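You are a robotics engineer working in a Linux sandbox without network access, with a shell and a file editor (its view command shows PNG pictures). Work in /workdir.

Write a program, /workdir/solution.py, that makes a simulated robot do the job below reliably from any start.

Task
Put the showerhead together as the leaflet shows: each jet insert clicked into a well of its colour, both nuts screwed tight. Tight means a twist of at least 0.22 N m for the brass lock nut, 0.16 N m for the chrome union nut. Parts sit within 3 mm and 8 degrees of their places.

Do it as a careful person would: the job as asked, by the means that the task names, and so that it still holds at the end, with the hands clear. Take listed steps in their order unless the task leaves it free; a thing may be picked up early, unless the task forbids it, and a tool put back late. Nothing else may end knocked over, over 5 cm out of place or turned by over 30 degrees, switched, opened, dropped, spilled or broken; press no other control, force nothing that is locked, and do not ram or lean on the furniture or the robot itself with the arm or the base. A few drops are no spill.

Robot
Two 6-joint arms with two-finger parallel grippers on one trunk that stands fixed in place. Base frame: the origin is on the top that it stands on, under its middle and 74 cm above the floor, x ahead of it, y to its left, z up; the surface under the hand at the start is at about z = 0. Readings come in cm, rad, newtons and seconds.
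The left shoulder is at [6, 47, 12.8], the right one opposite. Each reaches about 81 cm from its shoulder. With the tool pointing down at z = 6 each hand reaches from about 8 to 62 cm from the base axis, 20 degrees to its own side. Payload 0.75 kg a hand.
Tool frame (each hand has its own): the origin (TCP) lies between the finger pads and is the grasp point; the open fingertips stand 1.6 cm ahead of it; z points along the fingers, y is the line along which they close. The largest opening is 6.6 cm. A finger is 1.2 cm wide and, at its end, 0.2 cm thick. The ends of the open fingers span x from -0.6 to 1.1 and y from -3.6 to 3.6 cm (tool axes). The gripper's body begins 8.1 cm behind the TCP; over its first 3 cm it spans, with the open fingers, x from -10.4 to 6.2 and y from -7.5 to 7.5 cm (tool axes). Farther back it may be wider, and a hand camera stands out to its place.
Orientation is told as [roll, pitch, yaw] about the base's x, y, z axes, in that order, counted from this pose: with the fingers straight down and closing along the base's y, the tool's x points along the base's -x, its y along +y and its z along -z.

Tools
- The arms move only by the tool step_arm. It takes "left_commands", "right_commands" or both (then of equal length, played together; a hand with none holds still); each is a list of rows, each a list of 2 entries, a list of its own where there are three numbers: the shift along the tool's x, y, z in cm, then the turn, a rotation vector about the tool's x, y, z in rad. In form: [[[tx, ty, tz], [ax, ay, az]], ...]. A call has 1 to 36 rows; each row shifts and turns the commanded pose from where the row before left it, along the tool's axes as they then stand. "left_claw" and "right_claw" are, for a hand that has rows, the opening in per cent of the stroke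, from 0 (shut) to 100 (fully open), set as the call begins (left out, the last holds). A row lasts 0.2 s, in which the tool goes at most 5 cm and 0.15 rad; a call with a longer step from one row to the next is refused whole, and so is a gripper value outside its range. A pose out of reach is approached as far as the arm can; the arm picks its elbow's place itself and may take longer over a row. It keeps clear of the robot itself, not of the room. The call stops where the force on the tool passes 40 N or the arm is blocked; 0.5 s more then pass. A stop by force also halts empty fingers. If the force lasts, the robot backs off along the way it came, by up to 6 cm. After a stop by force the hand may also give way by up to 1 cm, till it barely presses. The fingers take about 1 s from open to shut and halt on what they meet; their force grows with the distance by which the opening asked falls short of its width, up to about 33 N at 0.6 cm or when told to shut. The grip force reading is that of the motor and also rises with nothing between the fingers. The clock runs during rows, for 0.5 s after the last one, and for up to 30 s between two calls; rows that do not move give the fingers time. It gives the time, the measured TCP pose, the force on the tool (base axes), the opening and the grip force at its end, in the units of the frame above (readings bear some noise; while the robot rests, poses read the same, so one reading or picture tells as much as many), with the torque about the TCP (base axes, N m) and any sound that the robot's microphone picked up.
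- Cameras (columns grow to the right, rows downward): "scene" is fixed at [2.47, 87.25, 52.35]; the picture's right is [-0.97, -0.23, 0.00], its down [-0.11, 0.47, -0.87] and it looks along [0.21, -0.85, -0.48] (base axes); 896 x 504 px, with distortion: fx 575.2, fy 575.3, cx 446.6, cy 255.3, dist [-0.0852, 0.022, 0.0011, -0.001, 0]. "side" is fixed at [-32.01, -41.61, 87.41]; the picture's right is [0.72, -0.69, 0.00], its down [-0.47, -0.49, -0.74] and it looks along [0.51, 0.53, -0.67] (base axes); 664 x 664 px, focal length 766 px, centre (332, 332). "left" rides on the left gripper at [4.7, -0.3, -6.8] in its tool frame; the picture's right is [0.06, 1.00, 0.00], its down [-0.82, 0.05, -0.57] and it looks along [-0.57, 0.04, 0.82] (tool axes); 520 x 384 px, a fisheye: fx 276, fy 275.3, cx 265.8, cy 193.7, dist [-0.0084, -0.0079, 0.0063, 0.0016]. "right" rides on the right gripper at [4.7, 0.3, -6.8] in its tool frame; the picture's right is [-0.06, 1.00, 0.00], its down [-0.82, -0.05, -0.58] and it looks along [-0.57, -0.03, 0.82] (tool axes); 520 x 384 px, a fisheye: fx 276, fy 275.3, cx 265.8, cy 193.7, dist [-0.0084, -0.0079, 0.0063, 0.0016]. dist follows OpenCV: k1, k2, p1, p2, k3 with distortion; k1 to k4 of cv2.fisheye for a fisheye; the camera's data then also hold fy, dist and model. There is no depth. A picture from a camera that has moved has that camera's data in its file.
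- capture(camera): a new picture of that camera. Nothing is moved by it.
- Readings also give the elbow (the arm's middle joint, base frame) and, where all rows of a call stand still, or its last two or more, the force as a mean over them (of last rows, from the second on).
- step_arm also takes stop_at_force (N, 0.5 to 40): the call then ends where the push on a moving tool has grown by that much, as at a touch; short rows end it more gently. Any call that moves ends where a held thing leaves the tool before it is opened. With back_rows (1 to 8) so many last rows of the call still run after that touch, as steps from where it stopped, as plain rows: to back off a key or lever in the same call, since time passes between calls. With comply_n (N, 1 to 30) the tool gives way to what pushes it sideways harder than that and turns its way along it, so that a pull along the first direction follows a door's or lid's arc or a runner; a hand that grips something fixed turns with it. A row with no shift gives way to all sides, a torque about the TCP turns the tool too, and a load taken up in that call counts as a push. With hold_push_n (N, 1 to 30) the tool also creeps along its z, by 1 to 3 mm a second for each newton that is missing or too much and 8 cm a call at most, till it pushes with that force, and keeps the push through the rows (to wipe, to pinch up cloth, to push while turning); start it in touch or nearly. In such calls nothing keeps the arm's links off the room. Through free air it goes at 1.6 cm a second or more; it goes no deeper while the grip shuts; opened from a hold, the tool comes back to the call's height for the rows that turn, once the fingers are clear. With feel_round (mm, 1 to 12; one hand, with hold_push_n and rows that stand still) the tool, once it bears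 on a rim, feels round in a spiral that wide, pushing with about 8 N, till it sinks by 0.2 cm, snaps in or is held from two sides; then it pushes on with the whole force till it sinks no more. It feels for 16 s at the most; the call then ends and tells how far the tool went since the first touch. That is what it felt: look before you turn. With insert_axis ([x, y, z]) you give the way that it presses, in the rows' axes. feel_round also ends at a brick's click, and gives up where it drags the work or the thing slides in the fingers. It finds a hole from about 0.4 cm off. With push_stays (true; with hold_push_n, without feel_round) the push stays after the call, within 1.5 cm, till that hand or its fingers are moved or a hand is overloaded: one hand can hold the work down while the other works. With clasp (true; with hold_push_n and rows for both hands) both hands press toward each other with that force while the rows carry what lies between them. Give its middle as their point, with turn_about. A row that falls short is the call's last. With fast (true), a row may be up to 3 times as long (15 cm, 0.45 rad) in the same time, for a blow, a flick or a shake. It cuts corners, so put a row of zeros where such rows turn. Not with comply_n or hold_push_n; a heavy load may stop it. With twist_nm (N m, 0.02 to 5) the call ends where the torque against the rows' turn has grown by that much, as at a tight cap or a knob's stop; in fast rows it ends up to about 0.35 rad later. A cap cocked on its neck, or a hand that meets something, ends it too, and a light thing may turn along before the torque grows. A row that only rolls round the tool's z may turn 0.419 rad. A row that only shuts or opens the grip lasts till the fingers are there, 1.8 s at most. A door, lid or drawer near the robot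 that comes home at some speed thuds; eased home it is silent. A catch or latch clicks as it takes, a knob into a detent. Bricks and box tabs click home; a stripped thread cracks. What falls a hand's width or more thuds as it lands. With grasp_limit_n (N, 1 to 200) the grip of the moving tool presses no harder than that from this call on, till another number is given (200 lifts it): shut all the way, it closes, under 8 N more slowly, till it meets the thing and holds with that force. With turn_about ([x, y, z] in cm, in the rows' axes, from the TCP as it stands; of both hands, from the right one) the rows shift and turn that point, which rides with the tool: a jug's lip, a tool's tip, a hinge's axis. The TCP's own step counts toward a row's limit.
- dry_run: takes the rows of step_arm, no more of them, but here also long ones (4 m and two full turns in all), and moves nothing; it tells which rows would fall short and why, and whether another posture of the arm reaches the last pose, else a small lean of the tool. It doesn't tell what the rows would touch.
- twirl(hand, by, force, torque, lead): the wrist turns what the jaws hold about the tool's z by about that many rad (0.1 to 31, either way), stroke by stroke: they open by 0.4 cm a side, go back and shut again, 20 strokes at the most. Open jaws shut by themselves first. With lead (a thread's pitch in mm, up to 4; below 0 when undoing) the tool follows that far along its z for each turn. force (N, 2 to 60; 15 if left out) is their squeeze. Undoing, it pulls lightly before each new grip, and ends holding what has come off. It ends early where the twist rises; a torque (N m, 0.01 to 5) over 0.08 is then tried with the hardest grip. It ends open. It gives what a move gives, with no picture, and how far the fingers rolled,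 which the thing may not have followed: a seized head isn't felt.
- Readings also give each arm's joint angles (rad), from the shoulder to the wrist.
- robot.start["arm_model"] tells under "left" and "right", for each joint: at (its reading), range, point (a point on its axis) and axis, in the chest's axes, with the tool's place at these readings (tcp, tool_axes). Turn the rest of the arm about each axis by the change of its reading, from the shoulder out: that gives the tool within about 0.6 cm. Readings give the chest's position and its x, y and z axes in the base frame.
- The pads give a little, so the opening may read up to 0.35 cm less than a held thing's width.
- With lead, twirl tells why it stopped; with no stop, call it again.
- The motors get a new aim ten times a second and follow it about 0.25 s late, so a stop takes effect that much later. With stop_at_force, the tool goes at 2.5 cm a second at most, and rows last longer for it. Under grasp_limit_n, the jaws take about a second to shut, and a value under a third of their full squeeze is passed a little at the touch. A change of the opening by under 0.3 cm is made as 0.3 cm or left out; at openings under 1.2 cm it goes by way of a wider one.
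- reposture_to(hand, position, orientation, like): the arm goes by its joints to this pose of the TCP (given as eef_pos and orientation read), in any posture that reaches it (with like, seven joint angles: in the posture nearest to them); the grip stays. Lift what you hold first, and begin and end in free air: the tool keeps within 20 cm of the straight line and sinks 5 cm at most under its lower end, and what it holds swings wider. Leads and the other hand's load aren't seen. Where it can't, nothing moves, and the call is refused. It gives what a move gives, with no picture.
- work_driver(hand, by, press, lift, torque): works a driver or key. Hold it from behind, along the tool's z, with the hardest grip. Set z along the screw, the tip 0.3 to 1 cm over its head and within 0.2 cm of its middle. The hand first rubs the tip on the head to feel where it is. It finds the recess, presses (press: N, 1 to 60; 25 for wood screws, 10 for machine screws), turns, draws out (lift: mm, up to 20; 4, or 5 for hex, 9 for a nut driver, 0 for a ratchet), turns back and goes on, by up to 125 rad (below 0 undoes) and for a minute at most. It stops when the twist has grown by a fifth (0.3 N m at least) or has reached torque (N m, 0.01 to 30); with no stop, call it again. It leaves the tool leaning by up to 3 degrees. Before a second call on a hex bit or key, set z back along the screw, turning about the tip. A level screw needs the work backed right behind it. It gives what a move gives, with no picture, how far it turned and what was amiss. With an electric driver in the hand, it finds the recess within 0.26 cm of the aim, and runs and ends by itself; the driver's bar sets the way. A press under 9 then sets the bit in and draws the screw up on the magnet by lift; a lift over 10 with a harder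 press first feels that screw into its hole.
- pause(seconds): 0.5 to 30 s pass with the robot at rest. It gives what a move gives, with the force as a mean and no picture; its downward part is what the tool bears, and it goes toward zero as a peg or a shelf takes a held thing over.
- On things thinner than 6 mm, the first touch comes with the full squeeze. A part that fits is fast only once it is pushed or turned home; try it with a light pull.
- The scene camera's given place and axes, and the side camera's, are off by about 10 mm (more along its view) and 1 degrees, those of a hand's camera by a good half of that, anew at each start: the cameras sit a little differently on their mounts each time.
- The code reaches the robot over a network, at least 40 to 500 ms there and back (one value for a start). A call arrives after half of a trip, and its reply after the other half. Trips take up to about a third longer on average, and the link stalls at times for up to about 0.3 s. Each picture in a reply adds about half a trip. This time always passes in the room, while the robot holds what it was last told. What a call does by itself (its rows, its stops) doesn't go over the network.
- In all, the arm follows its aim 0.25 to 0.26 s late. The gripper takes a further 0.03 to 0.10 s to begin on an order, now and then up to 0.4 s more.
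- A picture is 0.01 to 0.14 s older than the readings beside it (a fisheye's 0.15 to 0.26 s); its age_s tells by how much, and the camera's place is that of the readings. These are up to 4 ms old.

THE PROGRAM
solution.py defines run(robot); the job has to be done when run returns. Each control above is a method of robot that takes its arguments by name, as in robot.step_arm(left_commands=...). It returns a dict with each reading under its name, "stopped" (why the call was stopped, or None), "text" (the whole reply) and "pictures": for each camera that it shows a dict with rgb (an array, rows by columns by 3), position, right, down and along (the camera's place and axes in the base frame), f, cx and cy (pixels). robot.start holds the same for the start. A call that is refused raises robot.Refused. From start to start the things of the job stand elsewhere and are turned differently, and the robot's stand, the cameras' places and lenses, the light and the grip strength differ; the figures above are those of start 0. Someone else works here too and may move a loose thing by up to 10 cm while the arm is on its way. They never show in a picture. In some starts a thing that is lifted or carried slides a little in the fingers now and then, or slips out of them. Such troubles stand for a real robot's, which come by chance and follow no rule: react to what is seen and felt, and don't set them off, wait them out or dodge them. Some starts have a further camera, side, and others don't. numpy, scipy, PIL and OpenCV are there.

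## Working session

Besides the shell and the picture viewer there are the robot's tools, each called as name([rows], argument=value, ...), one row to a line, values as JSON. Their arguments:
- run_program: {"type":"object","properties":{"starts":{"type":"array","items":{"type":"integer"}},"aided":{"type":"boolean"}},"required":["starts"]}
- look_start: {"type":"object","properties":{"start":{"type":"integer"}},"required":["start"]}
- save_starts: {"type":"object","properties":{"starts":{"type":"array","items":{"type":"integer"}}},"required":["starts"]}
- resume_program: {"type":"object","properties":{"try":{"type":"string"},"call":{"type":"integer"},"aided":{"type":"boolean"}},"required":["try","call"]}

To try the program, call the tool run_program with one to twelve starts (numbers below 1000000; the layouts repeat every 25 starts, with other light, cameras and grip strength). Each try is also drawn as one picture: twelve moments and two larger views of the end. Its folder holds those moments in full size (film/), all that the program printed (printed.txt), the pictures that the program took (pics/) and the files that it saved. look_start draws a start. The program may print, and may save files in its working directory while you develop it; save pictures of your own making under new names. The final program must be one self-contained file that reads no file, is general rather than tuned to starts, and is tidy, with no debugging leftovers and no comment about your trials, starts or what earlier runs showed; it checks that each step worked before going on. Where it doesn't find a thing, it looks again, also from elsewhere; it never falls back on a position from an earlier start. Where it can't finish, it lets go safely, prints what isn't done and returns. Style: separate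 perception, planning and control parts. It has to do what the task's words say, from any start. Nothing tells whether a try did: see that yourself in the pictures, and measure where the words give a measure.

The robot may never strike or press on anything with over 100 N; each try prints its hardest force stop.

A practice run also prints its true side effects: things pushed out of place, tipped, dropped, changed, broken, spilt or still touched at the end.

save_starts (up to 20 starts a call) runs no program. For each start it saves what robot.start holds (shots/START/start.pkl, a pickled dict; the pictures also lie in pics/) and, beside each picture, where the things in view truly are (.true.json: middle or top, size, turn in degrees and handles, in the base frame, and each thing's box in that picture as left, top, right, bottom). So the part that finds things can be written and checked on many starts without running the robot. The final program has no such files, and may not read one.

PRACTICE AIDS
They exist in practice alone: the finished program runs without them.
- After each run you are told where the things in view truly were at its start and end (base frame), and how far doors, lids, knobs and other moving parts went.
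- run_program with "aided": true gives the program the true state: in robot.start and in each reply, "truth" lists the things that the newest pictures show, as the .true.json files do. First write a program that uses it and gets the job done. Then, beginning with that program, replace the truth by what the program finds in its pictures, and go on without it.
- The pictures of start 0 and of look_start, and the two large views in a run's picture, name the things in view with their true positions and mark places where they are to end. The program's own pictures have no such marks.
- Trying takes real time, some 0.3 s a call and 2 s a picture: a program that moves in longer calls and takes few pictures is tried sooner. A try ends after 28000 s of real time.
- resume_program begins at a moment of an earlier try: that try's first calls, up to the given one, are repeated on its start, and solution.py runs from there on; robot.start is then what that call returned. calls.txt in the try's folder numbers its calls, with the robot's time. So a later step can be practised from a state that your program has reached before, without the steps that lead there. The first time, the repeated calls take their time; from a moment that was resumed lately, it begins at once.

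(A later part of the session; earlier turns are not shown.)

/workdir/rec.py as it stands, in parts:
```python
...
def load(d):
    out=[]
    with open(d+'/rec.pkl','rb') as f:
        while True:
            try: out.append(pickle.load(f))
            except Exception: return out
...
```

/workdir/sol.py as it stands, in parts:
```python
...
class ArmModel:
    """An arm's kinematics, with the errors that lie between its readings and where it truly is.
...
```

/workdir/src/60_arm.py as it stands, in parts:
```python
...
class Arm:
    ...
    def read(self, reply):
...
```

```bash
cd /workdir && cat rec.py dev.py ex2.py t_cal.py t_prof.py t_srv.py mont.py show.py solution.py; ls runs; ls shots/0 shots/0/pics 2>/dev/null; ls v
```

```text
"""dev: records every call and reply; Replay feeds them back offline."""
import pickle,time,sys,traceback,cv2,numpy as np
def pack(r):
    r=dict(r)
    if r.get('pictures'):
        r['pictures']={k:{**p,'rgb':cv2.imencode('.png',np.ascontiguousarray(p['rgb']),[cv2.IMWRITE_PNG_COMPRESSION,1])[1]} for k,p in r['pictures'].items()}
    return r
def unpack(r):
    r=dict(r)
    if r.get('pictures'): r['pictures']={k:{**p,'rgb':cv2.imdecode(p['rgb'],1)} for k,p in r['pictures'].items()}
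    return r
class Rec:
    def __init__(s,robot):
        s._r=robot;s.start=robot.start;s.Refused=robot.Refused;s._f=open('rec.pkl','wb');s.n=0;s.last=robot.start;s.truth=robot.start.get('truth')
        pickle.dump(('start',{},pack(robot.start)),s._f)
    def __getattr__(s,name):
        def call(**kw):
            try: r=getattr(s._r,name)(**kw)
            except s.Refused as e:
                pickle.dump((name,kw,{'refused':str(e)}),s._f);s._f.flush();raise
            s.n+=1;s.last=r;s.truth=r.get('truth',s.truth)
            pickle.dump((name,kw,pack(r)),s._f);s._f.flush();return r
        return call
def load(d):
    out=[]
    with open(d+'/rec.pkl','rb') as f:
        while True:
            try: out.append(pickle.load(f))
            except Exception: return out
class End(BaseException): pass
class Replay:
    class Refused(Exception): pass
    def __init__(s,d,stop=None): s.L=load(d);s.start=unpack(s.L[0][2]);s.n=0;s.stop=stop;s.truth=s.start.get('truth')
    def __getattr__(s,name):
        def call(**kw):
            s.n+=1
            if s.n>=len(s.L) or (s.stop and s.n>s.stop): raise End('end')
            n,k,r=s.L[s.n]
            if n!=name: raise End(f'diverged at {s.n}: {n} recorded, {name} asked')
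            if 'refused' in r: raise s.Refused(r['refused'])
            s.last=r;s.truth=r.get('truth',s.truth);return unpack(r)
        return call
def wrap(fn):
    def run(robot):
        so=sys.stdout;sys.stdout=open('out.txt','w',buffering=1);t=time.time();c=time.process_time()
        try: fn(Rec(robot))
        except Exception: traceback.print_exc(file=sys.stdout);print(traceback.format_exc()[-300:],file=so)
        print('real',round(time.time()-t),'cpu',round(time.process_time()-c));sys.stdout.close();sys.stdout=so
    return run
from sol import *
import rec,pickle,sys
np.set_printoptions(precision=2,suppress=True,linewidth=170)
def P(p,y=0,pt=0,rl=0): return frame(p,tool_axes(*np.radians([y,pt,rl])))
def boot(robot,right=True):
    L,R=Arm(robot,'left'),Arm(robot,'right')
    L.move(P([31,17,19],-50,15),rest=1)
    v=L.look();cal=Calibration();cal.add_fingers(v);cal.add_kit(v);kit=cal.kit
    c=kit.stem(0)
    for d,y,pt,rl in [([-2,1,13],-50,0,0),([0,2,13],-120,0,0),([-2,0,13],20,10,0),([-3,4,13],-50,-25,0),([-1,1,13],-50,10,22)]:
        g=P(c+d,y,pt,rl);L.move(g,rest=1);print('miss',difference(g,L.pose)*[1,1,1,57,57,57],cal.add_kit(L.look()),kit.place)
    if right:
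        L.move(P([28,30,22],-30),rest=1)
        for d,y,pt,rl in [([-5,-12,18],60,0,0),([-4,-9,12],60,-15,0),([-4,-12,13],110,0,0),([-2,-12,13],30,0,0),([-4,-11,13],60,-10,22)]:
            g=P(c+d,y,pt,rl);R.move(g,rest=1);print('miss',difference(g,R.pose)*[1,1,1,57,57,57],cal.add_kit(v:=R.look()),len(cal.of_fingers)<2 and cal.add_fingers(v),kit.place)
    print(np.sqrt((cal.misses.reshape(-1,6)**2).mean(1)))
    return L,R,kit,cal
def truth(robot,name):
    return [t for t in robot.truth if t['name']==name]
from dev import *
from t_prof import draw
from mont import mont
IMS=[]
def snap(v,sh,pose,tag):
    try: im=draw(v,sh,pose)
    except Exception: im=cv2.resize(v.rgb[...,::-1].astype(np.uint8),(300,300))
    cv2.putText(im,tag,(3,14),0,.5,(0,255,255));IMS.append(im);cv2.imwrite(f'im{len(IMS):02d}.png',im)
def say(a,tag):
    r=a.reply;extra=[l for l in r['text'].split('\n') if not l.startswith(('left_','right_','chest','time_s','left joints','right joints'))]
    print(f'  [{a.robot.n}] {tag}: tip',apply(a.pose,FINGERTIP),'F',a.force,'T',r[a.side+'_torque'],'open',a.opening,'grip',r[a.side+'_finger_force'],r['stopped'],extra)
def tr(a,sh,near):
    T=[t for t in a.robot.truth if t['name']==sh.name]
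    if not T: return None
    t=min(T,key=lambda t:np.linalg.norm(np.array(t['centre'])-near));return t['centre'],t['tilt'],t['yaw']
def yawfor(a,p): return bearing(p-a.model.shoulder)
def over(p,yaw,point): 
    R=tool_axes(yaw);return frame(p-R@point,R)
def cruise(a,goal,z=13,**k):
    h=a.pose;ps=[]
    if h[2,3]<z-.5 and a.model.readings_for(shifted(h,(z-h[2,3])*UP)) is not None: ps.append(shifted(h,(z-h[2,3])*UP))
    if goal[2,3]<z-.5: ps.append(shifted(goal,(z-goal[2,3])*UP))
    a.move(*ps,goal,rest=1,**k)
def pick(a,sh,foot,gz,w,force,x=.25,yaw=None):
    foot=np.array(foot,float);yaw=yawfor(a,foot) if yaw is None else yaw;pt=np.array([x,0,1.6])
    cruise(a,over(foot+(sh.height+1.5)*UP,yaw,pt),opening=min(w+1.6,6.6));v=a.look()
    f=max((align([v],sh.outline,frame(foot+[dx,dy,0]),(10,7,4,3,2),lambda q:np.r_[q[:2,2]/.01,(q[2,3]-foot[2])/.15]) for dx in(-.4,0,.4) for dy in(-.4,0,.4)),key=lambda f:f.share)
    print(sh.name,'seen',sh.middle(f.pose),round(f.share,2),tr(a,sh,foot));foot=f.pose[:3,3]
    for h,p in((.7,.4),(.3,.07),(0,.07)): a.move(over(foot+(gz+h)*UP,yaw,pt),pace=p);print('   step',apply(a.pose,pt)-foot-(gz+h)*UP)
    n=a.robot.n;print('  settle',a.settle(foot+gz*UP,pt,(.1,.15)),a.robot.n-n)
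    held=inverse(a.pose)@f.pose
    a.step([STILL]*7,0,grasp_limit_n=force);say(a,'shut')
    a.move(shifted(a.pose,4*UP),pace=.4,rest=1)
    return inhand(a,sh,held)
def inhand(a,sh,held):
    v=a.look();h0=held
    def db(q):
        l=inverse(v.tool)@q;m=sh.middle(l)-sh.middle(h0)
        return np.r_[m[0]/.2,sh.middle(l)[1]/.05,m[2]/.2,l[1,2]/.02,(l[0,2]-h0[0,2])/.15]
    f=align([v],sh.outline,v.tool@held,(8,5,3,2,2),db);new=inverse(v.tool)@f.pose
    print('  in hand',held[:3,3],np.degrees(held[:2,2]),'->',new[:3,3],np.degrees(new[:2,2]),round(f.share,2),sh.middle(f.pose),tr(a,sh,f.pose[:3,3]));snap(v,sh,f.pose,'held')
    return new
def goal_for(held,foot,yaw):
    R=tool_axes(yaw);R=turn_onto(R@held[:3,2],UP)@R;return frame(foot-R@held[:3,3],R)
def bring(a,sh,held,foot,yaw=None,z=15):
    yaw=yawfor(a,foot) if yaw is None else yaw
    cruise(a,goal_for(held,foot+1.3*UP,yaw),z);held=inhand(a,sh,held);a.yaw=yaw
    for h in(.8,.5,.2): a.move(goal_for(held,foot+h*UP,yaw),pace=.07);print('   step',(a.pose@held)[:3,3]-foot-h*UP)
    n=a.robot.n;print('  settle',a.settle(foot+.2*UP,held[:3,3],(.09,.2)),a.robot.n-n)
    return held
def down(a,held,foot,zs,lim=4.5,pace=.07):
    for z in zs:
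        a.move(goal_for(held,np.r_[foot[:2],z],a.yaw),pace=pace,rest=2);print('   down',z,(a.pose@held)[:3,3]-[*foot[:2],0],a.force,heard(a))
        if a.force[2]>lim: break
def heard(a): return [l for l in a.reply['text'].split('\n') if not l.startswith(('left_','right_','chest','time_s','left joints','right joints'))] or ''
def press(a,held,fs):
    for f in fs: a.push(f);print('   push',f,(a.pose@held)[:3,3],a.force,heard(a))
def leave(a,sh,held,w,up=4):
    p=a.pose@held;a.step([STILL]*4,min(w+1.,6.6));a.move(shifted(a.pose,up*UP),pace=.4,rest=1);v=a.look()
    f=align([v],sh.outline,p,(8,5,3,2),lambda q:q[:2,2]/.1);print('  left at',f.pose[:3,3],round(angle_between(f.pose[:3,2],UP),1),round(f.share,2),tr(a,sh,p[:3,3]));snap(v,sh,f.pose,'left');return f.pose
def foot_of(robot,sh,k=0):
    T=[t for t in robot.start['truth'] if t['name']==sh.name];t=min(T,key=lambda t:np.linalg.norm(np.array(t['centre'][:2])-k));return np.r_[t['centre'][:2],t['foot_top_z'][0]]
def save(*o): pickle.dump(o,open('state.pkl','wb'))

def resume(robot,d):
    from t_cal import calibrated
    import os;cwd=os.getcwd();os.chdir('/workdir');cal,out=calibrated(d,11);st=rec.load('runs/'+d)[0][2];os.chdir(cwd)
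    robot.start={**st,**robot.start,'truth':st['truth']};L,R=Arm(robot,'left'),Arm(robot,'right');L.model=out[0][1].model;R.model=out[8][1].model
    return L,R,cal.kit,cal
def stem(a,kit):
    v=a.look()
    o=lambda v,p:seen_part(v,p,level_outline([(.53*circle(28)+STEM_TOP*UP,circle(28),'dark')]))
    f=align([v],o,kit.pose,(8,5,3,2),lambda q:np.r_[(q[2,3]-kit.place[2])/.02,q[:2,2]/.001]);print('  stem',f.pose[:3,3],f.share,tr(a,type('x',(),{'name':'face plate'}),kit.stem()));kit.place[:2]=f.pose[:2,3]
def twirl(a,**k):
    a.read(a.robot.twirl(hand=a.side,**k));a.aim=a.joints+a.bias;say(a,f'twirl {k}');print('   roll',a.joints[5])
from dev import *
import time
def views_of(s):
    import os
    if os.path.exists(f'runs/{s}/rec.pkl'):
        L=rec.load('runs/'+s);st=L[0][2];M={h:ArmModel(st,h) for h in('left','right')};last=st
        for n,k,r in L[1:]:
            if n=='capture':
                h=k['camera'];yield 'cal',View(rec.unpack(r)['pictures'][h],M[h],np.array(last[h+'_joint angles'])[M[h].used],last[h+'_gripper_width']),r.get('truth')
            elif 'left_eef_pos' in r: last=r
    else:
        d=pickle.load(open(f'runs/{s}/log.pkl','rb'));M={h:ArmModel(d['start'],h) for h in('left','right')}
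        for e in d['log'][1:]:
            h=e['h'];yield e['tag'],View(e['pic'],M[h],np.array(e['r'][h+'_joint angles'])[M[h].used],6.6),e['truth']
def calibrated(s,nmax=99,quiet=True,lens=None):
    cal=Calibration();oks='';out=[];M={}
    for tag,v,t in views_of(s):
        if lens: lens(v)
        out.append((tag,v,t))
        if tag not in('','cal') or len(oks)>=nmax: continue
        if v.model not in M: M[v.model]=cal.add_fingers(v)
        oks+=str(int(cal.add_kit(v)))
    for _,v,_ in out: v.relocate()
    if not quiet:
        print(s,oks,list(M.values()),cal.kit.place,np.sqrt((cal.misses.reshape(-1,6)**2).mean(1)).round(1))
        for m in M: e=m.errors*ArmModel.SPREAD;print('  ',np.degrees(e[:6]),e[6:9]*1000,e[9:12],np.degrees(e[12:]))
    return cal,out
if __name__=='__main__':
  for s in ('005_start13','005_start4','005_start7','007_start1','007_start13','008_start5','008_start10'):
    t=time.time();calibrated(s,11 if '008' in s else 99,False)
from dev import *
from mont import mont
from prof import PR
from types import SimpleNamespace as NS

def tpose(t,H):
    return None
def draw(v,sh,pose,sc=3,size=None):
    o=sh.outline(v,pose);px=v.project(o.points);c=(px.min(0)+px.max(0))/2;n=size or int(np.ptp(px,axis=0).max()+24);sc=300/n
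    im=cv2.resize(cv2.getRectSubPix((255*(v.rgb[...,::-1]/255)**.75).astype(np.uint8),(n,n),tuple(map(float,c))),(300,300),interpolation=cv2.INTER_CUBIC)
    for p,k in zip(px,o.contrasts): cv2.circle(im,tuple(np.rint(((p-c+n/2)*sc-.5)*4).astype(int)),4,(0,0,255) if k.any() else (255,0,255),-1,cv2.LINE_AA,2)
    return im
if __name__=='__main__':
  ims=[];D=pickle.load(open('/tmp/D.pkl','rb'))
  for key in sys.argv[1].split(','):
    key=[k for k in PR if key in k][0];d0,fn=PR[key];names=list(d0);x=np.array([d0[n] for n in names],float)
    mk=lambda x,p:Shape(key,fn(NS(**dict(zip(names,x))),p))
    G=[]
    for s,(cal,out) in D.items():
        g={}
        for tag,v,T in out:
            if key in tag:
                t=min([t for t in T if t['name']==tag],key=lambda t:np.linalg.norm(t['centre']-v.tool[:3,3]));g.setdefault((tag,round(t['centre'][1]/5)),(t,[]))[1].append(v)
        for (tag,_),(t,vs) in g.items():
            if 'shell' in key: vs=vs+[v for tg,v,T in out if tg=='cal' and v.model is vs[0].model][:0]
            p=tag.split()[0];sh=mk(x,p);best=None;vs2=vs
            c=np.array(t['centre'],float)
            for yaw in (np.radians(np.arange(0,360,20)) if t['tilt']>5 else [0]):
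              for dx,dy in ([(0,0)] if t['tilt']>5 else [(a,b) for a in(-.4,0,.4) for b in(-.4,0,.4)]):
                R=rotation(UP*yaw)@rotation([0,np.radians(t['tilt']),0]);pose=frame(c+[dx,dy,0]-R[:,2]*sh.height/2,R)
                db=(lambda q:q[:2,2]/.003) if t['tilt']<5 else None
                f=align(vs,sh.outline,pose,(10,7,5,3),db)
                if best is None or f.share>best.share: best=f
            G.append([p,vs,best.pose,db,t])
    for reach in (4,3,3,2,2):
        A=[];b=[]
        H=np.diag([1/.15**2]*len(x));rhs=H@(np.array([d0[n] for n in names])-x)
        for g in G:
            p,vs,pose,db,t=g[:5];sh=mk(x,p);f=align(vs,sh.outline,pose,(reach,),db);g[2]=pose=f.pose;rows=[]
            for v in vs:
                o=sh.outline(v,pose);tab=edge_equations(v,o,pose[:3,3],reach);px,n=v.normals(o)
                loc=apply(inverse(pose),o.points);r=np.hypot(*loc[:,:2].T);rz=np.c_[r,loc[:,2]];c=sh.corners;e=np.diff(c,axis=0)
                u=np.clip(((rz[:,None]-c[:-1])*e).sum(2)/(e*e).sum(1),0,1);k=np.linalg.norm(c[:-1]+u[...,None]*e-rz[:,None],axis=2).argmin(1);u=u[np.arange(len(k)),k][:,None]
                J=[]
                for i in range(len(x)):
                    c2=mk(x+1e-3*np.eye(len(x))[i],p).corners;q=c2[k]*(1-u)+c2[k+1]*u
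                    J.append(((v.project(apply(pose,np.c_[loc[:,:2]*(q[:,:1]/r[:,None]),q[:,1]]))-px)*n).sum(1)/1e-3)
                rows.append(np.c_[tab,np.array(J).T])
            T=np.vstack(rows);w=np.clip((T[:,1]-1.5)/4,0,1)/(max(.5,reach/3)**2+T[:,0]**2)/3;J=T[:,2:];M=J.T@(w[:,None]*J);r=J.T@(w*T[:,0])
            M[:6,:6]+=np.diag([1,1,1]+([1e5,1e5,10] if db else [10]*3));K=M[6:,:6]@np.linalg.inv(M[:6,:6]);H+=M[6:,6:]-K@M[:6,6:];rhs+=r[6:]-K@r[:6];g.append(f)
        x=x+np.linalg.solve(H,rhs)
    print(key,{n:round(float(a),2) for n,a in zip(names,x)},np.sqrt(np.diag(np.linalg.inv(H))))
    n=0
    for g in G:
        sh=mk(x,g[0]);print('   ',sh.middle(g[2])-g[4]['centre'],round(angle_between(g[2][:3,2],UP)),g[4]['tilt'],round(g[-1].share,2))
        for v in g[1][:2] if len(g[1])<3 else g[1][2:4]:
            if n<4: ims.append(draw(v,sh,g[2]));n+=1
  mont(ims,'v/a.png',4)
from dev import *
def series(d,h='left'):
    L=rec.load(d);st=L[0][2];M=ArmModel(st,h)
    def J(r):
        ax=Rotation.from_euler('xyz',r[h+'_orientation']).as_matrix()@FINGERS_DOWN
        return M.joints_at(frame(r[h+'_eef_pos'],ax),np.array(r[h+'_joint angles'])[M.used])
    q=J(st);cmd=M.chain(q)[0];a=q;out=[]
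    for i,(n,k,r) in enumerate(L):
        if n=='step_arm' and h+'_commands' in k:
            a0=a
            for t,w in k[h+'_commands']: cmd=cmd@frame(t,rotation(w));a=M.joints_at(cmd,a)
            q2=J(r);out.append((i,len(k[h+'_commands']),a-a0,q2-q,a-q2,np.array(r[h+'_joint angles'])[M.used]-q2));q=q2
    return out
if __name__=='__main__':
    np.set_printoptions(precision=1,linewidth=200,formatter={'float':lambda x:f'{x:6.1f}'})
    for i,n,da,dq,e,z in series(sys.argv[1])[-31:]: print(i,n,da*1e3,dq*1e3,e*1e3)
import sys,cv2,numpy as np
def mont(files,out,cols=3,scale=1.0,crop=None):
    ims=[]
    for f in files:
        im=cv2.imread(f) if isinstance(f,str) else f
        if crop: im=im[crop[1]:crop[3],crop[0]:crop[2]]
        im=cv2.resize(im,None,fx=scale,fy=scale,interpolation=cv2.INTER_CUBIC if scale>1 else cv2.INTER_AREA)
        if isinstance(f,str): cv2.putText(im,f.split('/')[-1][:-4],(3,14),0,0.5,(0,255,255),1)
        ims.append(im)
    H=max(i.shape[0] for i in ims);W=max(i.shape[1] for i in ims)
    ims=[cv2.copyMakeBorder(i,0,H-i.shape[0],0,W-i.shape[1],0) for i in ims]
    while len(ims)%cols: ims.append(np.zeros_like(ims[0]))
    cv2.imwrite(out,np.vstack([np.hstack(ims[i:i+cols]) for i in range(0,len(ims),cols)]))
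if __name__=='__main__':
    a=sys.argv[1:]; crop=None
    if a[3].startswith('c'): crop=[int(x) for x in a.pop(3)[1:].split(',')]
    mont(a[3:],a[0],int(a[1]),float(a[2]),crop)
import sys,pickle,cv2
from mont import mont
d=pickle.load(open(sys.argv[1]+'/log.pkl','rb'));ims=[]
crop=[int(v) for v in sys.argv[3].split(',')];sc=float(sys.argv[4]);cols=int(sys.argv[5])
for i,e in enumerate(d['log']):
    if any(k in e['tag'] for k in sys.argv[2].split(',')):
        im=cv2.resize(e['pic']['rgb'][crop[1]:crop[3],crop[0]:crop[2],::-1],None,fx=sc,fy=sc,interpolation=cv2.INTER_CUBIC)
        cv2.putText(im,f"{i} {e['tag']}",(3,14),0,0.5,(0,255,255),1);ims.append(im)
mont(ims,'v/a.png',cols)
import sys; sys.path.insert(0,'/workdir')
from ex2 import *
def main(robot):
    L,R,kit,cal=resume(robot,'010_start10');c=np.array([33.77,9.89,0]);pt=np.array([0,0,1.6])
    L.bias=np.array([0,-.012,0,.01,-.005,-.005]);L.aim=L.joints+L.bias+[0,.02,.01,0,-.01,0]
    L.step([STILL]*4,5.)
    y0=yawfor(L,c);z=8.15
    def go(y,z):
        assert L.move(over(c+(z+.4)*UP,y,pt),rest=1);L.move(over(c+z*UP,y,pt),pace=.07);m=L.settle(c+z*UP,pt,(.08,.15));print(' settle',m);assert abs(m).max()<.4
    tight=False
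    for k in range(5):
        go(y0+2.4,z);L.step([STILL]*6,0,grasp_limit_n=200);say(L,'shut');r0=L.joints[5]
        for j in range(4):
            a=L.aim.copy();ok=L.command([a-[0,0,0,0,0,.1*i] for i in range(1,13)],rest=2,twist_nm=.1)
            print('   roll',round(r0-L.joints[5],3),L.reply['left_torque'],L.force,apply(L.pose,pt)-c,L.opening,str(heard(L))[:60])
            if not ok: tight=True;break
        if tight: break
        L.step([STILL]*4,5.);L.look();print(tr(L,LOCK_NUT,c));z-=.11
    if L.joints[5]<-1: L.step([STILL]*4,5.);go(y0+1.5,z);L.step([STILL]*6,0);r0=L.joints[5]
    for j in range(32):
        L.step([[[0,0,0],[0,0,.025]]]*2+[STILL]*2);print('   slow',round(r0-L.joints[5],3),L.reply['left_torque'][2],L.opening,heard(L))
        if j%8==7: L.look();print(tr(L,LOCK_NUT,c),tr(L,type('x',(),{'name':'face plate'}),c))
run=rec.wrap(main)
003_start13
004_start0
005_start13
005_start4
005_start7
006_start9
007_start1
007_start13
008_start10
008_start5
009_start5
010_start10
011_start10
012_start10
013_start10
014_start10
shots/0:
pics
start.pkl

shots/0/pics:
000_left.json
000_left.png
000_left.true.json
000_right.json
000_right.png
000_right.true.json
000_scene.json
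000_scene.png
000_scene.true.json
000_side.json
000_side.png
000_side.true.json
a.png
b.png
leaf.png
sc0.png
sc12.png
sc18.png
sc6.png
```

View /workdir/start0/pics/000_side.png

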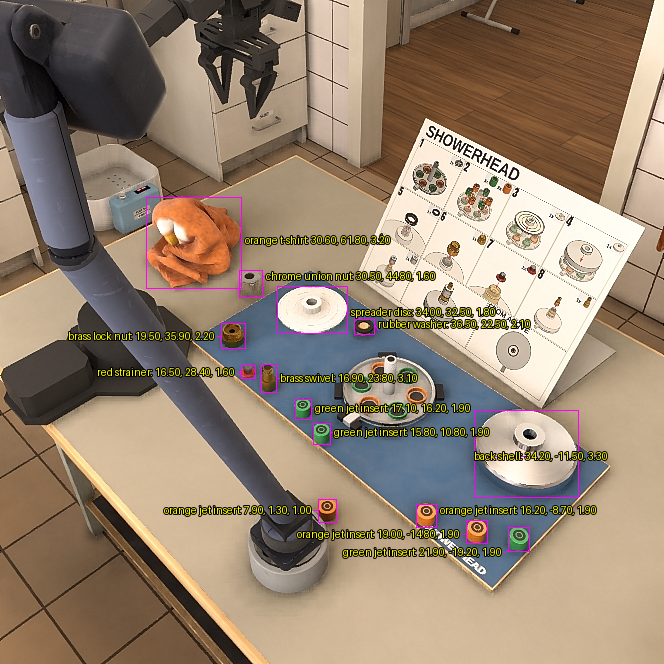

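View /workdir/start0/pics/000_scene.png

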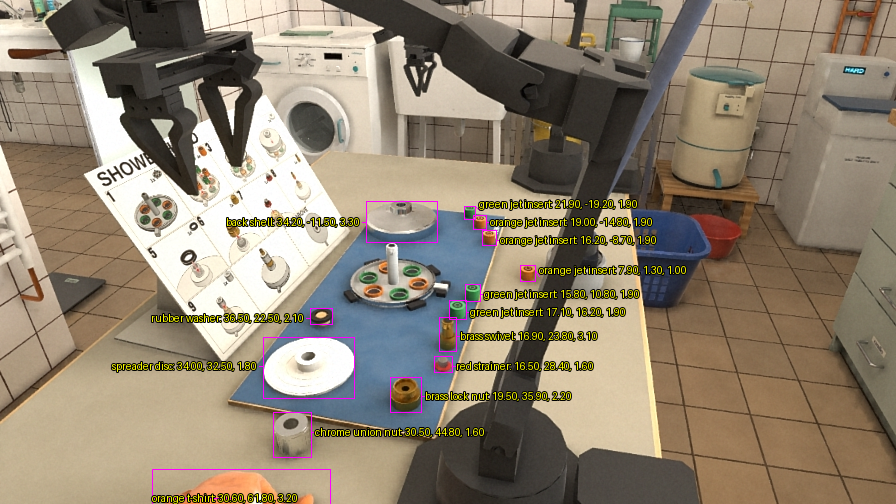

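```bash
cd /workdir && python3 -c "
import json,glob
print(open('shots/0/pics/000_scene.true.json').read()[:900])
ab={'green jet insert':'G','orange jet insert':'O','spreader disc':'D','back shell':'Sh','rubber washer':'W','brass lock nut':'L','red strainer':'St','brass swivel':'Sw','chrome union nut':'U','face plate':'P'}
for s in range(25):
    T={}
    for f in sorted(glob.glob(f'shots/{s}/pics/*.true.json')):
        d=json.load(open(f)); d=d['things'] if isinstance(d,dict) and 'things' in d else d
        for t in d: T[(t['name'],tuple(t['centre']))]=t
    o=[]
    for (n,c),t in sorted(T.items()):
        if n in ab: o.append(f\"{ab[n]}{c[0]:.0f},{c[1]:.0f}\"+(f\"t{t['tilt']:.0f}\" if t['tilt']>3 else ''))
    print(s,' '.join(o))
"

```

```text
{"time_s": 0.0, "things": [{"name": "spreader disc", "centre": [34.0, 32.5, 1.8], "size": [12.0, 12.0, 1.8], "yaw": -90.0, "tilt": 0, "foot_top_z": [0.9, 2.7], "box": [263, 337, 354, 398]}, {"name": "back shell", "centre": [34.2, -11.5, 3.3], "size": [14.0, 14.0, 4.7], "yaw": -90.0, "tilt": 0, "foot_top_z": [0.9, 5.6], "box": [366, 201, 437, 242]}, {"name": "rubber washer", "centre": [36.5, 22.5, 2.1], "size": [3.3, 3.3, 0.5], "yaw": -90.0, "tilt": 0, "foot_top_z": [1.8, 2.3], "box": [310, 308, 332, 324]}, {"name": "red strainer", "centre": [16.5, 28.4, 1.6], "size": [2.3, 2.3, 1.4], "yaw": 33.0, "tilt": 0, "foot_top_z": [0.9, 2.3], "box": [434, 356, 452, 372]}, {"name": "brass swivel", "centre": [16.9, 23.8, 3.1], "size": [2.4, 2.4, 4.4], "yaw": 108.0, "tilt": 0, "foot_top_z": [0.9, 5.3], "box": [439, 317, 456, 351]}, {"name": "orange jet insert", "centre": [7.9, 1.3, 1.0], "size": [2.4
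0 Sh34,-12 L20,36 Sw17,24 U30,45 G16,11 G17,16 G22,-19 O8,1 O16,-9 O19,-15 St16,28 W36,22 D34,32
1 Sh39,-12 L26,36 Sw29,47t98 U23,24 P33,10 G21,10 G22,-19 G28,-2 O14,3 O18,-2t30 O21,14 St8,24 W42,22 D39,40
2 Sh39,-12 L29,23 Sw28,31 U22,40 P33,10 G20,16 G23,-19 G29,-3 O18,6t90 O18,1t32 O31,-22t29 St15,23 W42,22 D39,32
3 Sh41,-10 L25,26 Sw16,26 U26,33 P33,10 G17,-19t90 G28,-17 G28,-6 O13,-4 O17,6t90 O31,-22t31 St20,39 W42,22 D37,33
4 Sh39,-12 L20,30 Sw13,36t98 U13,26 P33,10 G25,-16 G28,-12 G31,-22t27 O8,5 O18,-9t28 O27,-4 St26,30 W42,22 D39,38
5 Sh39,-12 L12,23 Sw30,20 U22,48 G23,-19 G28,-1 G28,-21 O16,-1 O26,-13 O29,-7 St22,29 W42,22 D38,37
6 Sh39,-12 L4,21 Sw35,47t98 U22,38 P33,10 G21,15 G25,-14 G28,-1 O11,8 O20,-15 O21,-8 St30,33 W42,22 D39,32
7 Sh39,-12 L21,46 Sw14,24t98 U21,35 P33,10 G21,-19 G22,11 G26,-2 O12,5 O16,-7 O17,-14t90 St11,20 W42,22 D42,41
8 Sh39,-12 L26,30 Sw21,40 U30,35 P33,10 G20,-20 G22,10 G29,-17 O14,-9 O14,-3 O28,-22t42 St16,28 W42,22 D39,32
9 Sh39,-12 L13,30 Sw28,47 U25,24 P33,10 G22,17 G23,-22t27 G29,-14 O9,3 O22,6 O27,-1 St20,39 W42,22 D39,34
10 Sh39,-12 L8,29 Sw28,50 U10,21 G25,-16 G27,-0 G29,-17 O16,-8 O16,4 O21,11 St16,20 W42,22 D37,38
11 Sh39,-12 L10,24 Sw28,36 U25,22 P33,10 G24,-14 G29,-11 G32,-1 O13,6 O14,-4 O24,-20 St24,42t44 W42,22 D43,39
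12 Sh39,-12 L27,42t19 Sw15,38t98 U23,21 P33,10 G20,-19 G28,-17 G30,-1 O11,5 O12,-4 O28,-8 St18,27t29 W42,22 D40,41t9
13 Sh39,-12 L20,28 Sw28,41 U18,34t17 P33,10 G17,11t90 G22,-19 G22,15 O12,-10 O18,-6t31 O30,-24t90 St25,36 W42,22 D39,32
14 Sh39,-12 L24,42t17 Sw27,32 U13,32 P33,10 G27,-8 G28,-14 G28,-22t26 O11,-8 O14,-3 O20,-20 St15,22 W42,22 D42,39
15 Sh39,-12 L13,22 Sw25,45 U30,25 P33,10 G23,-19 G28,-20 G29,-8 O11,-3 O14,3 O23,-14 St29,41 W42,22 D41,41
16 Sh39,-12 L9,22 Sw17,33 U10,34 P33,10 G22,14 G23,-18 G28,-10 O14,7 O22,-1 O29,-20 St29,27 W42,22 D41,36
17 Sh40,-7 L32,26 Sw20,32 U14,22 P33,10 G21,16 G28,-2 G34,-18 O11,-2 O14,5 O26,-22t30 St24,40 W42,22 D38,39
18 Sh39,-12 L20,28 Sw13,35t98 U9,24 P33,10 G17,-23t90 G20,16 G27,-20 O10,6 O13,-0 O21,-15 St20,20 W42,22 D40,41t8
19 Sh39,-12 L10,31 Sw26,35 U15,25 P33,10 G26,-20 G29,-13 G29,-6 O20,-8 O21,-19 O24,0 St29,20 W42,22 D40,34
20 Sh39,-12 L14,24 Sw21,30 U23,24 P33,10 G20,11 G28,-20 G28,-13 O12,5 O17,-1t90 O21,-22t28 St20,41 W42,22 D40,39
21 Sh39,-12 L20,35 Sw5,22 U24,27 P33,10 G18,16t33 G29,-14 G29,-19 O14,8 O18,4t90 O22,-21 St24,20 W42,22 D38,37
22 Sh39,-12 L30,22 Sw13,31 U25,42t23 P33,10 G18,12t29 G23,-16 G23,-20 O15,-8 O20,-8 O29,-16 St12,24 W42,22 D41,37
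23 Sh40,-9 L33,22 Sw28,39 U18,30t23 P33,10 G18,-17t31 G27,-20 G29,-8 O20,8 O22,-12 O27,-13 St11,21 W42,22 D40,35
24 Sh39,-12 L28,25 Sw21,31 U23,45 P33,10 G21,-20 G27,-9 G28,-2 O8,-1 O20,-2 O29,-16 St26,36 W42,22 D40,36
```

View /workdir/v/leaf.png

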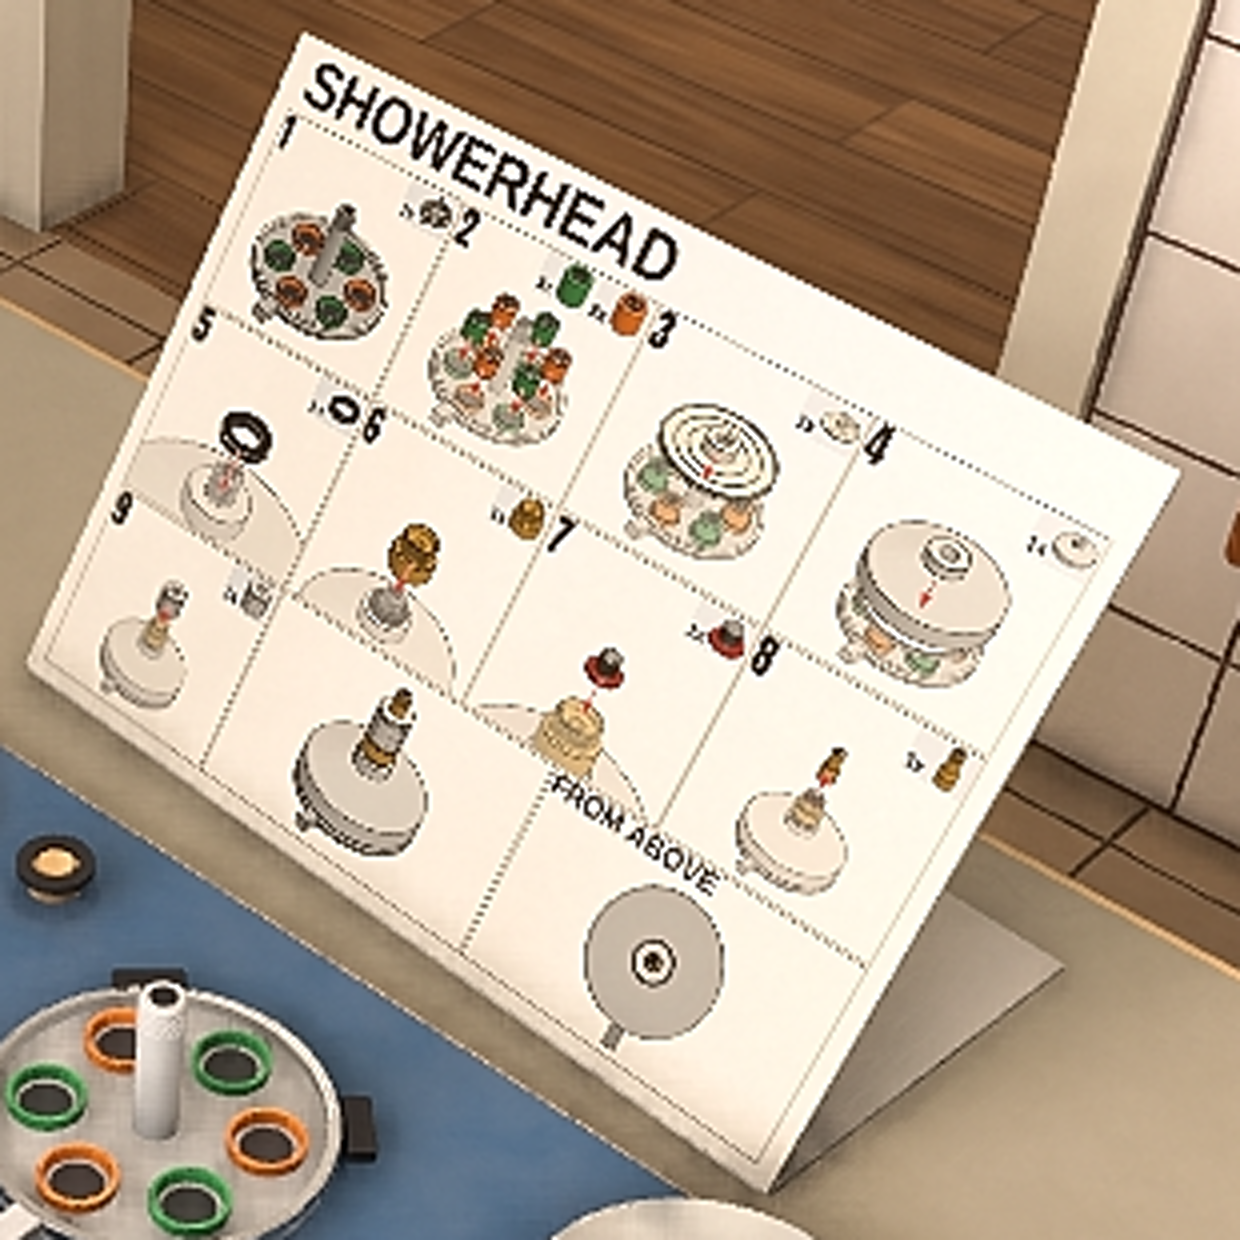

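```bash
cd /workdir && python3 -c "
import json,glob,pickle,numpy as np
np.set_printoptions(precision=2,suppress=True,linewidth=170)
for s in range(25):
    T={}
    for f in sorted(glob.glob(f'shots/{s}/pics/*.true.json')):
        for t in json.load(open(f))['things']: T[t['name']]=t
    st=pickle.load(open(f'shots/{s}/start.pkl','rb'))
    kn=('insert','disc','shell','washer','nut','strainer','swivel','face plate')
    print(s,[(n,t['centre'],t['size'],t['yaw']) for n,t in T.items() if not any(k in n for k in kn)],np.array(st['chest position']),np.array(st['chest axes'])[0],np.array(st['left_eef_pos']).round(),np.array(st['right_eef_pos']).round())
" | cut -c1-260
python3 -c "
from dev import *
st=pickle.load(open('shots/3/start.pkl','rb'))
for h in('left','right'):
    m=ArmModel(st,h);print(m.limits.T,m.shoulder,m.axes)
"
```

```text
[[-3.05 -1.82  0.03 -3.05 -1.83 -3.05]
 [ 3.05  1.22  3.11  3.05  2.2   3.05]] [ 6.02 47.01 12.79] [[ 0.    0.   -1.  ]
 [ 0.58  0.81  0.  ]
 [ 0.58  0.81  0.  ]
 [-0.77  0.55 -0.33]
 [ 0.58  0.81  0.  ]
 [ 0.01 -0.01  1.  ]]
[[-3.05 -1.82  0.03 -3.05 -1.83 -3.05]
 [ 3.05  1.22  3.11  3.05  2.2   3.05]] [  6.02 -46.99  12.79] [[ 0.    0.    1.  ]
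 [ 0.    1.    0.  ]
 [ 0.    1.    0.  ]
 [ 1.    0.   -0.09]
 [-0.    1.   -0.  ]
 [-0.02 -0.   -1.  ]]Traceback (most recent call last):
  File "<string>", line 10, in <module>
    print(s,[(n,t['centre'],t['size'],t['yaw']) for n,t in T.items() if not any(k in n for k in kn)],np.array(st['chest position']),np.array(st['chest axes'])[0],np.array(st['left_eef_pos']).round(),np.array(st['right_eef_pos']).round())
                            ~^^^^^^^^
KeyError: 'size'
```

```bash
cd /workdir && python3 -c "
import json,glob,pickle,numpy as np
np.set_printoptions(precision=1,suppress=True,linewidth=170)
for s in range(25):
    T={}
    for f in sorted(glob.glob(f'shots/{s}/pics/*.true.json')):
        for t in json.load(open(f))['things']: T[t['name']]=t
    st=pickle.load(open(f'shots/{s}/start.pkl','rb'))
    kn=('insert','disc','shell','washer','nut','strainer','swivel','face plate')
    print(s,[(n,t['centre'],t.get('size'),t.get('yaw')) for n,t in T.items() if not any(k in n for k in kn)],np.array(st['left_eef_pos']).round(),np.array(st['right_eef_pos']).round(),'side' in st['pictures'])
" | cut -c1-200; python3 mont.py v/a.png 4 0.55 c60,250,600,504 $(for s in 1 2 5 6 9 10 11 14 17 19 22 24; do echo shots/$s/pics/000_scene.png; done)
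```

```text
0 [('orange t-shirt', [30.6, 61.8, 3.2], None, None)] [33. 46. 35.] [ 40. -47.  20.] True
1 [('orange t-shirt', [35.6, 61.8, 3.2], None, None), ('blue work board', [33.0, 10.0, 1.1], [62.0, 27.0, 2.2], -90.0)] [36. 39. 26.] [ 40. -47.  20.] True
2 [('blue work board', [33.0, 10.0, 1.1], [62.0, 27.0, 2.2], -90.0), ('showerhead leaflet', [60.8, 16.5, 13.3], [42.0, 19.3, 26.5], -89.0)] [31. 28. 28.] [29. -3. 22.] True
3 [('blue work board', [33.0, 10.0, 1.1], [62.0, 27.0, 2.2], -90.0), ('orange t-shirt', [35.6, 61.8, 3.2], None, None)] [27. 32. 33.] [ 40. -47.  20.] True
4 [('orange t-shirt', [35.6, 61.8, 3.2], None, None), ('blue work board', [33.0, 10.0, 1.1], [62.0, 27.0, 2.2], -90.0)] [32. 36. 33.] [ 40. -47.  20.] True
5 [('orange t-shirt', [35.6, 61.8, 3.2], None, None), ('showerhead leaflet', [58.7, 19.8, 13.3], [42.0, 19.3, 26.5], -89.0)] [31. 48. 26.] [ 40. -47.  20.] True
6 [('orange t-shirt', [35.6, 61.8, 3.2], None, None), ('blue work board', [33.0, 10.0, 1.1], [62.0, 27.0, 2.2], -90.0)] [33. 47. 25.] [ 40. -47.  20.] True
7 [('orange t-shirt', [35.6, 61.8, 3.2], None, None), ('blue work board', [33.0, 10.0, 1.1], [62.0, 27.0, 2.2], -90.0)] [29. 38. 33.] [ 40. -47.  20.] True
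8 [('orange t-shirt', [35.6, 61.8, 3.2], None, None), ('blue work board', [33.0, 10.0, 1.1], [62.0, 27.0, 2.2], -90.0)] [25. 37. 34.] [ 40. -47.  20.] True
9 [('blue work board', [33.0, 10.0, 1.1], [62.0, 27.0, 2.2], -90.0), ('orange t-shirt', [35.6, 61.8, 3.2], None, None)] [33. 47. 27.] [29.  0. 22.] True
10 [('orange t-shirt', [35.6, 61.8, 3.2], None, None)] [33. 48. 28.] [ 40. -47.  20.] True
11 [('orange t-shirt', [35.6, 61.8, 3.2], None, None), ('blue work board', [33.0, 10.0, 1.1], [62.0, 27.0, 2.2], -90.0)] [34. 44. 29.] [ 40. -47.  20.] True
12 [('blue work board', [33.0, 10.0, 1.1], [62.0, 27.0, 2.2], -90.0), ('orange t-shirt', [35.6, 61.8, 3.2], None, None)] [31. 33. 30.] [ 40. -47.  20.] True
13 [('blue work board', [33.0, 10.0, 1.1], [62.0, 27.0, 2.2], -90.0), ('orange t-shirt', [35.6, 61.8, 3.2], None, None)] [30. 34. 26.] [ 40. -47.  20.] True
14 [('blue work board', [33.0, 10.0, 1.1], [62.0, 27.0, 2.2], -90.0), ('orange t-shirt', [35.6, 61.8, 3.2], None, None)] [29. 30. 28.] [ 40. -47.  20.] True
15 [('blue work board', [33.0, 10.0, 1.1], [62.0, 27.0, 2.2], -90.0), ('orange t-shirt', [35.6, 61.8, 3.2], None, None)] [36. 33. 30.] [ 40. -47.  20.] True
16 [('orange t-shirt', [35.6, 61.8, 3.2], None, None), ('blue work board', [33.0, 10.0, 1.1], [62.0, 27.0, 2.2], -90.0)] [26. 40. 32.] [ 40. -47.  20.] True
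17 [('orange t-shirt', [35.6, 61.8, 3.2], None, None), ('blue work board', [33.0, 10.0, 1.1], [62.0, 27.0, 2.2], -90.0)] [29. 44. 27.] [ 40. -47.  20.] True
18 [('blue work board', [33.0, 10.0, 1.1], [62.0, 27.0, 2.2], -90.0), ('showerhead leaflet', [60.6, 2.6, 13.3], [42.0, 19.3, 26.5], -93.0)] [29. 30. 31.] [29. -0. 22.] True
19 [('blue work board', [33.0, 10.0, 1.1], [62.0, 27.0, 2.2], -90.0), ('showerhead leaflet', [60.1, 13.9, 13.3], [42.0, 19.3, 26.5], -91.0)] [39. 27. 22.] [29. -2. 22.] True
20 [('orange t-shirt', [35.6, 61.8, 3.2], None, None), ('blue work board', [33.0, 10.0, 1.1], [62.0, 27.0, 2.2], -90.0)] [40. 38. 27.] [ 40. -47.  20.] True
21 [('blue work board', [33.0, 10.0, 1.1], [62.0, 27.0, 2.2], -90.0), ('orange t-shirt', [35.6, 61.8, 3.2], None, None)] [39. 35. 24.] [29. -1. 22.] True
22 [('blue work board', [33.0, 10.0, 1.1], [62.0, 27.0, 2.2], -90.0), ('orange t-shirt', [35.6, 61.8, 3.2], None, None)] [33. 33. 28.] [ 40. -47.  20.] True
23 [('blue work board', [33.0, 10.0, 1.1], [62.0, 27.0, 2.2], -90.0), ('orange t-shirt', [35.6, 61.8, 3.2], None, None)] [42. 42. 27.] [29. -2. 22.] True
24 [('orange t-shirt', [35.6, 61.8, 3.2], None, None), ('blue work board', [33.0, 10.0, 1.1], [62.0, 27.0, 2.2], -90.0)] [33. 40. 30.] [ 40. -47.  20.] True
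```

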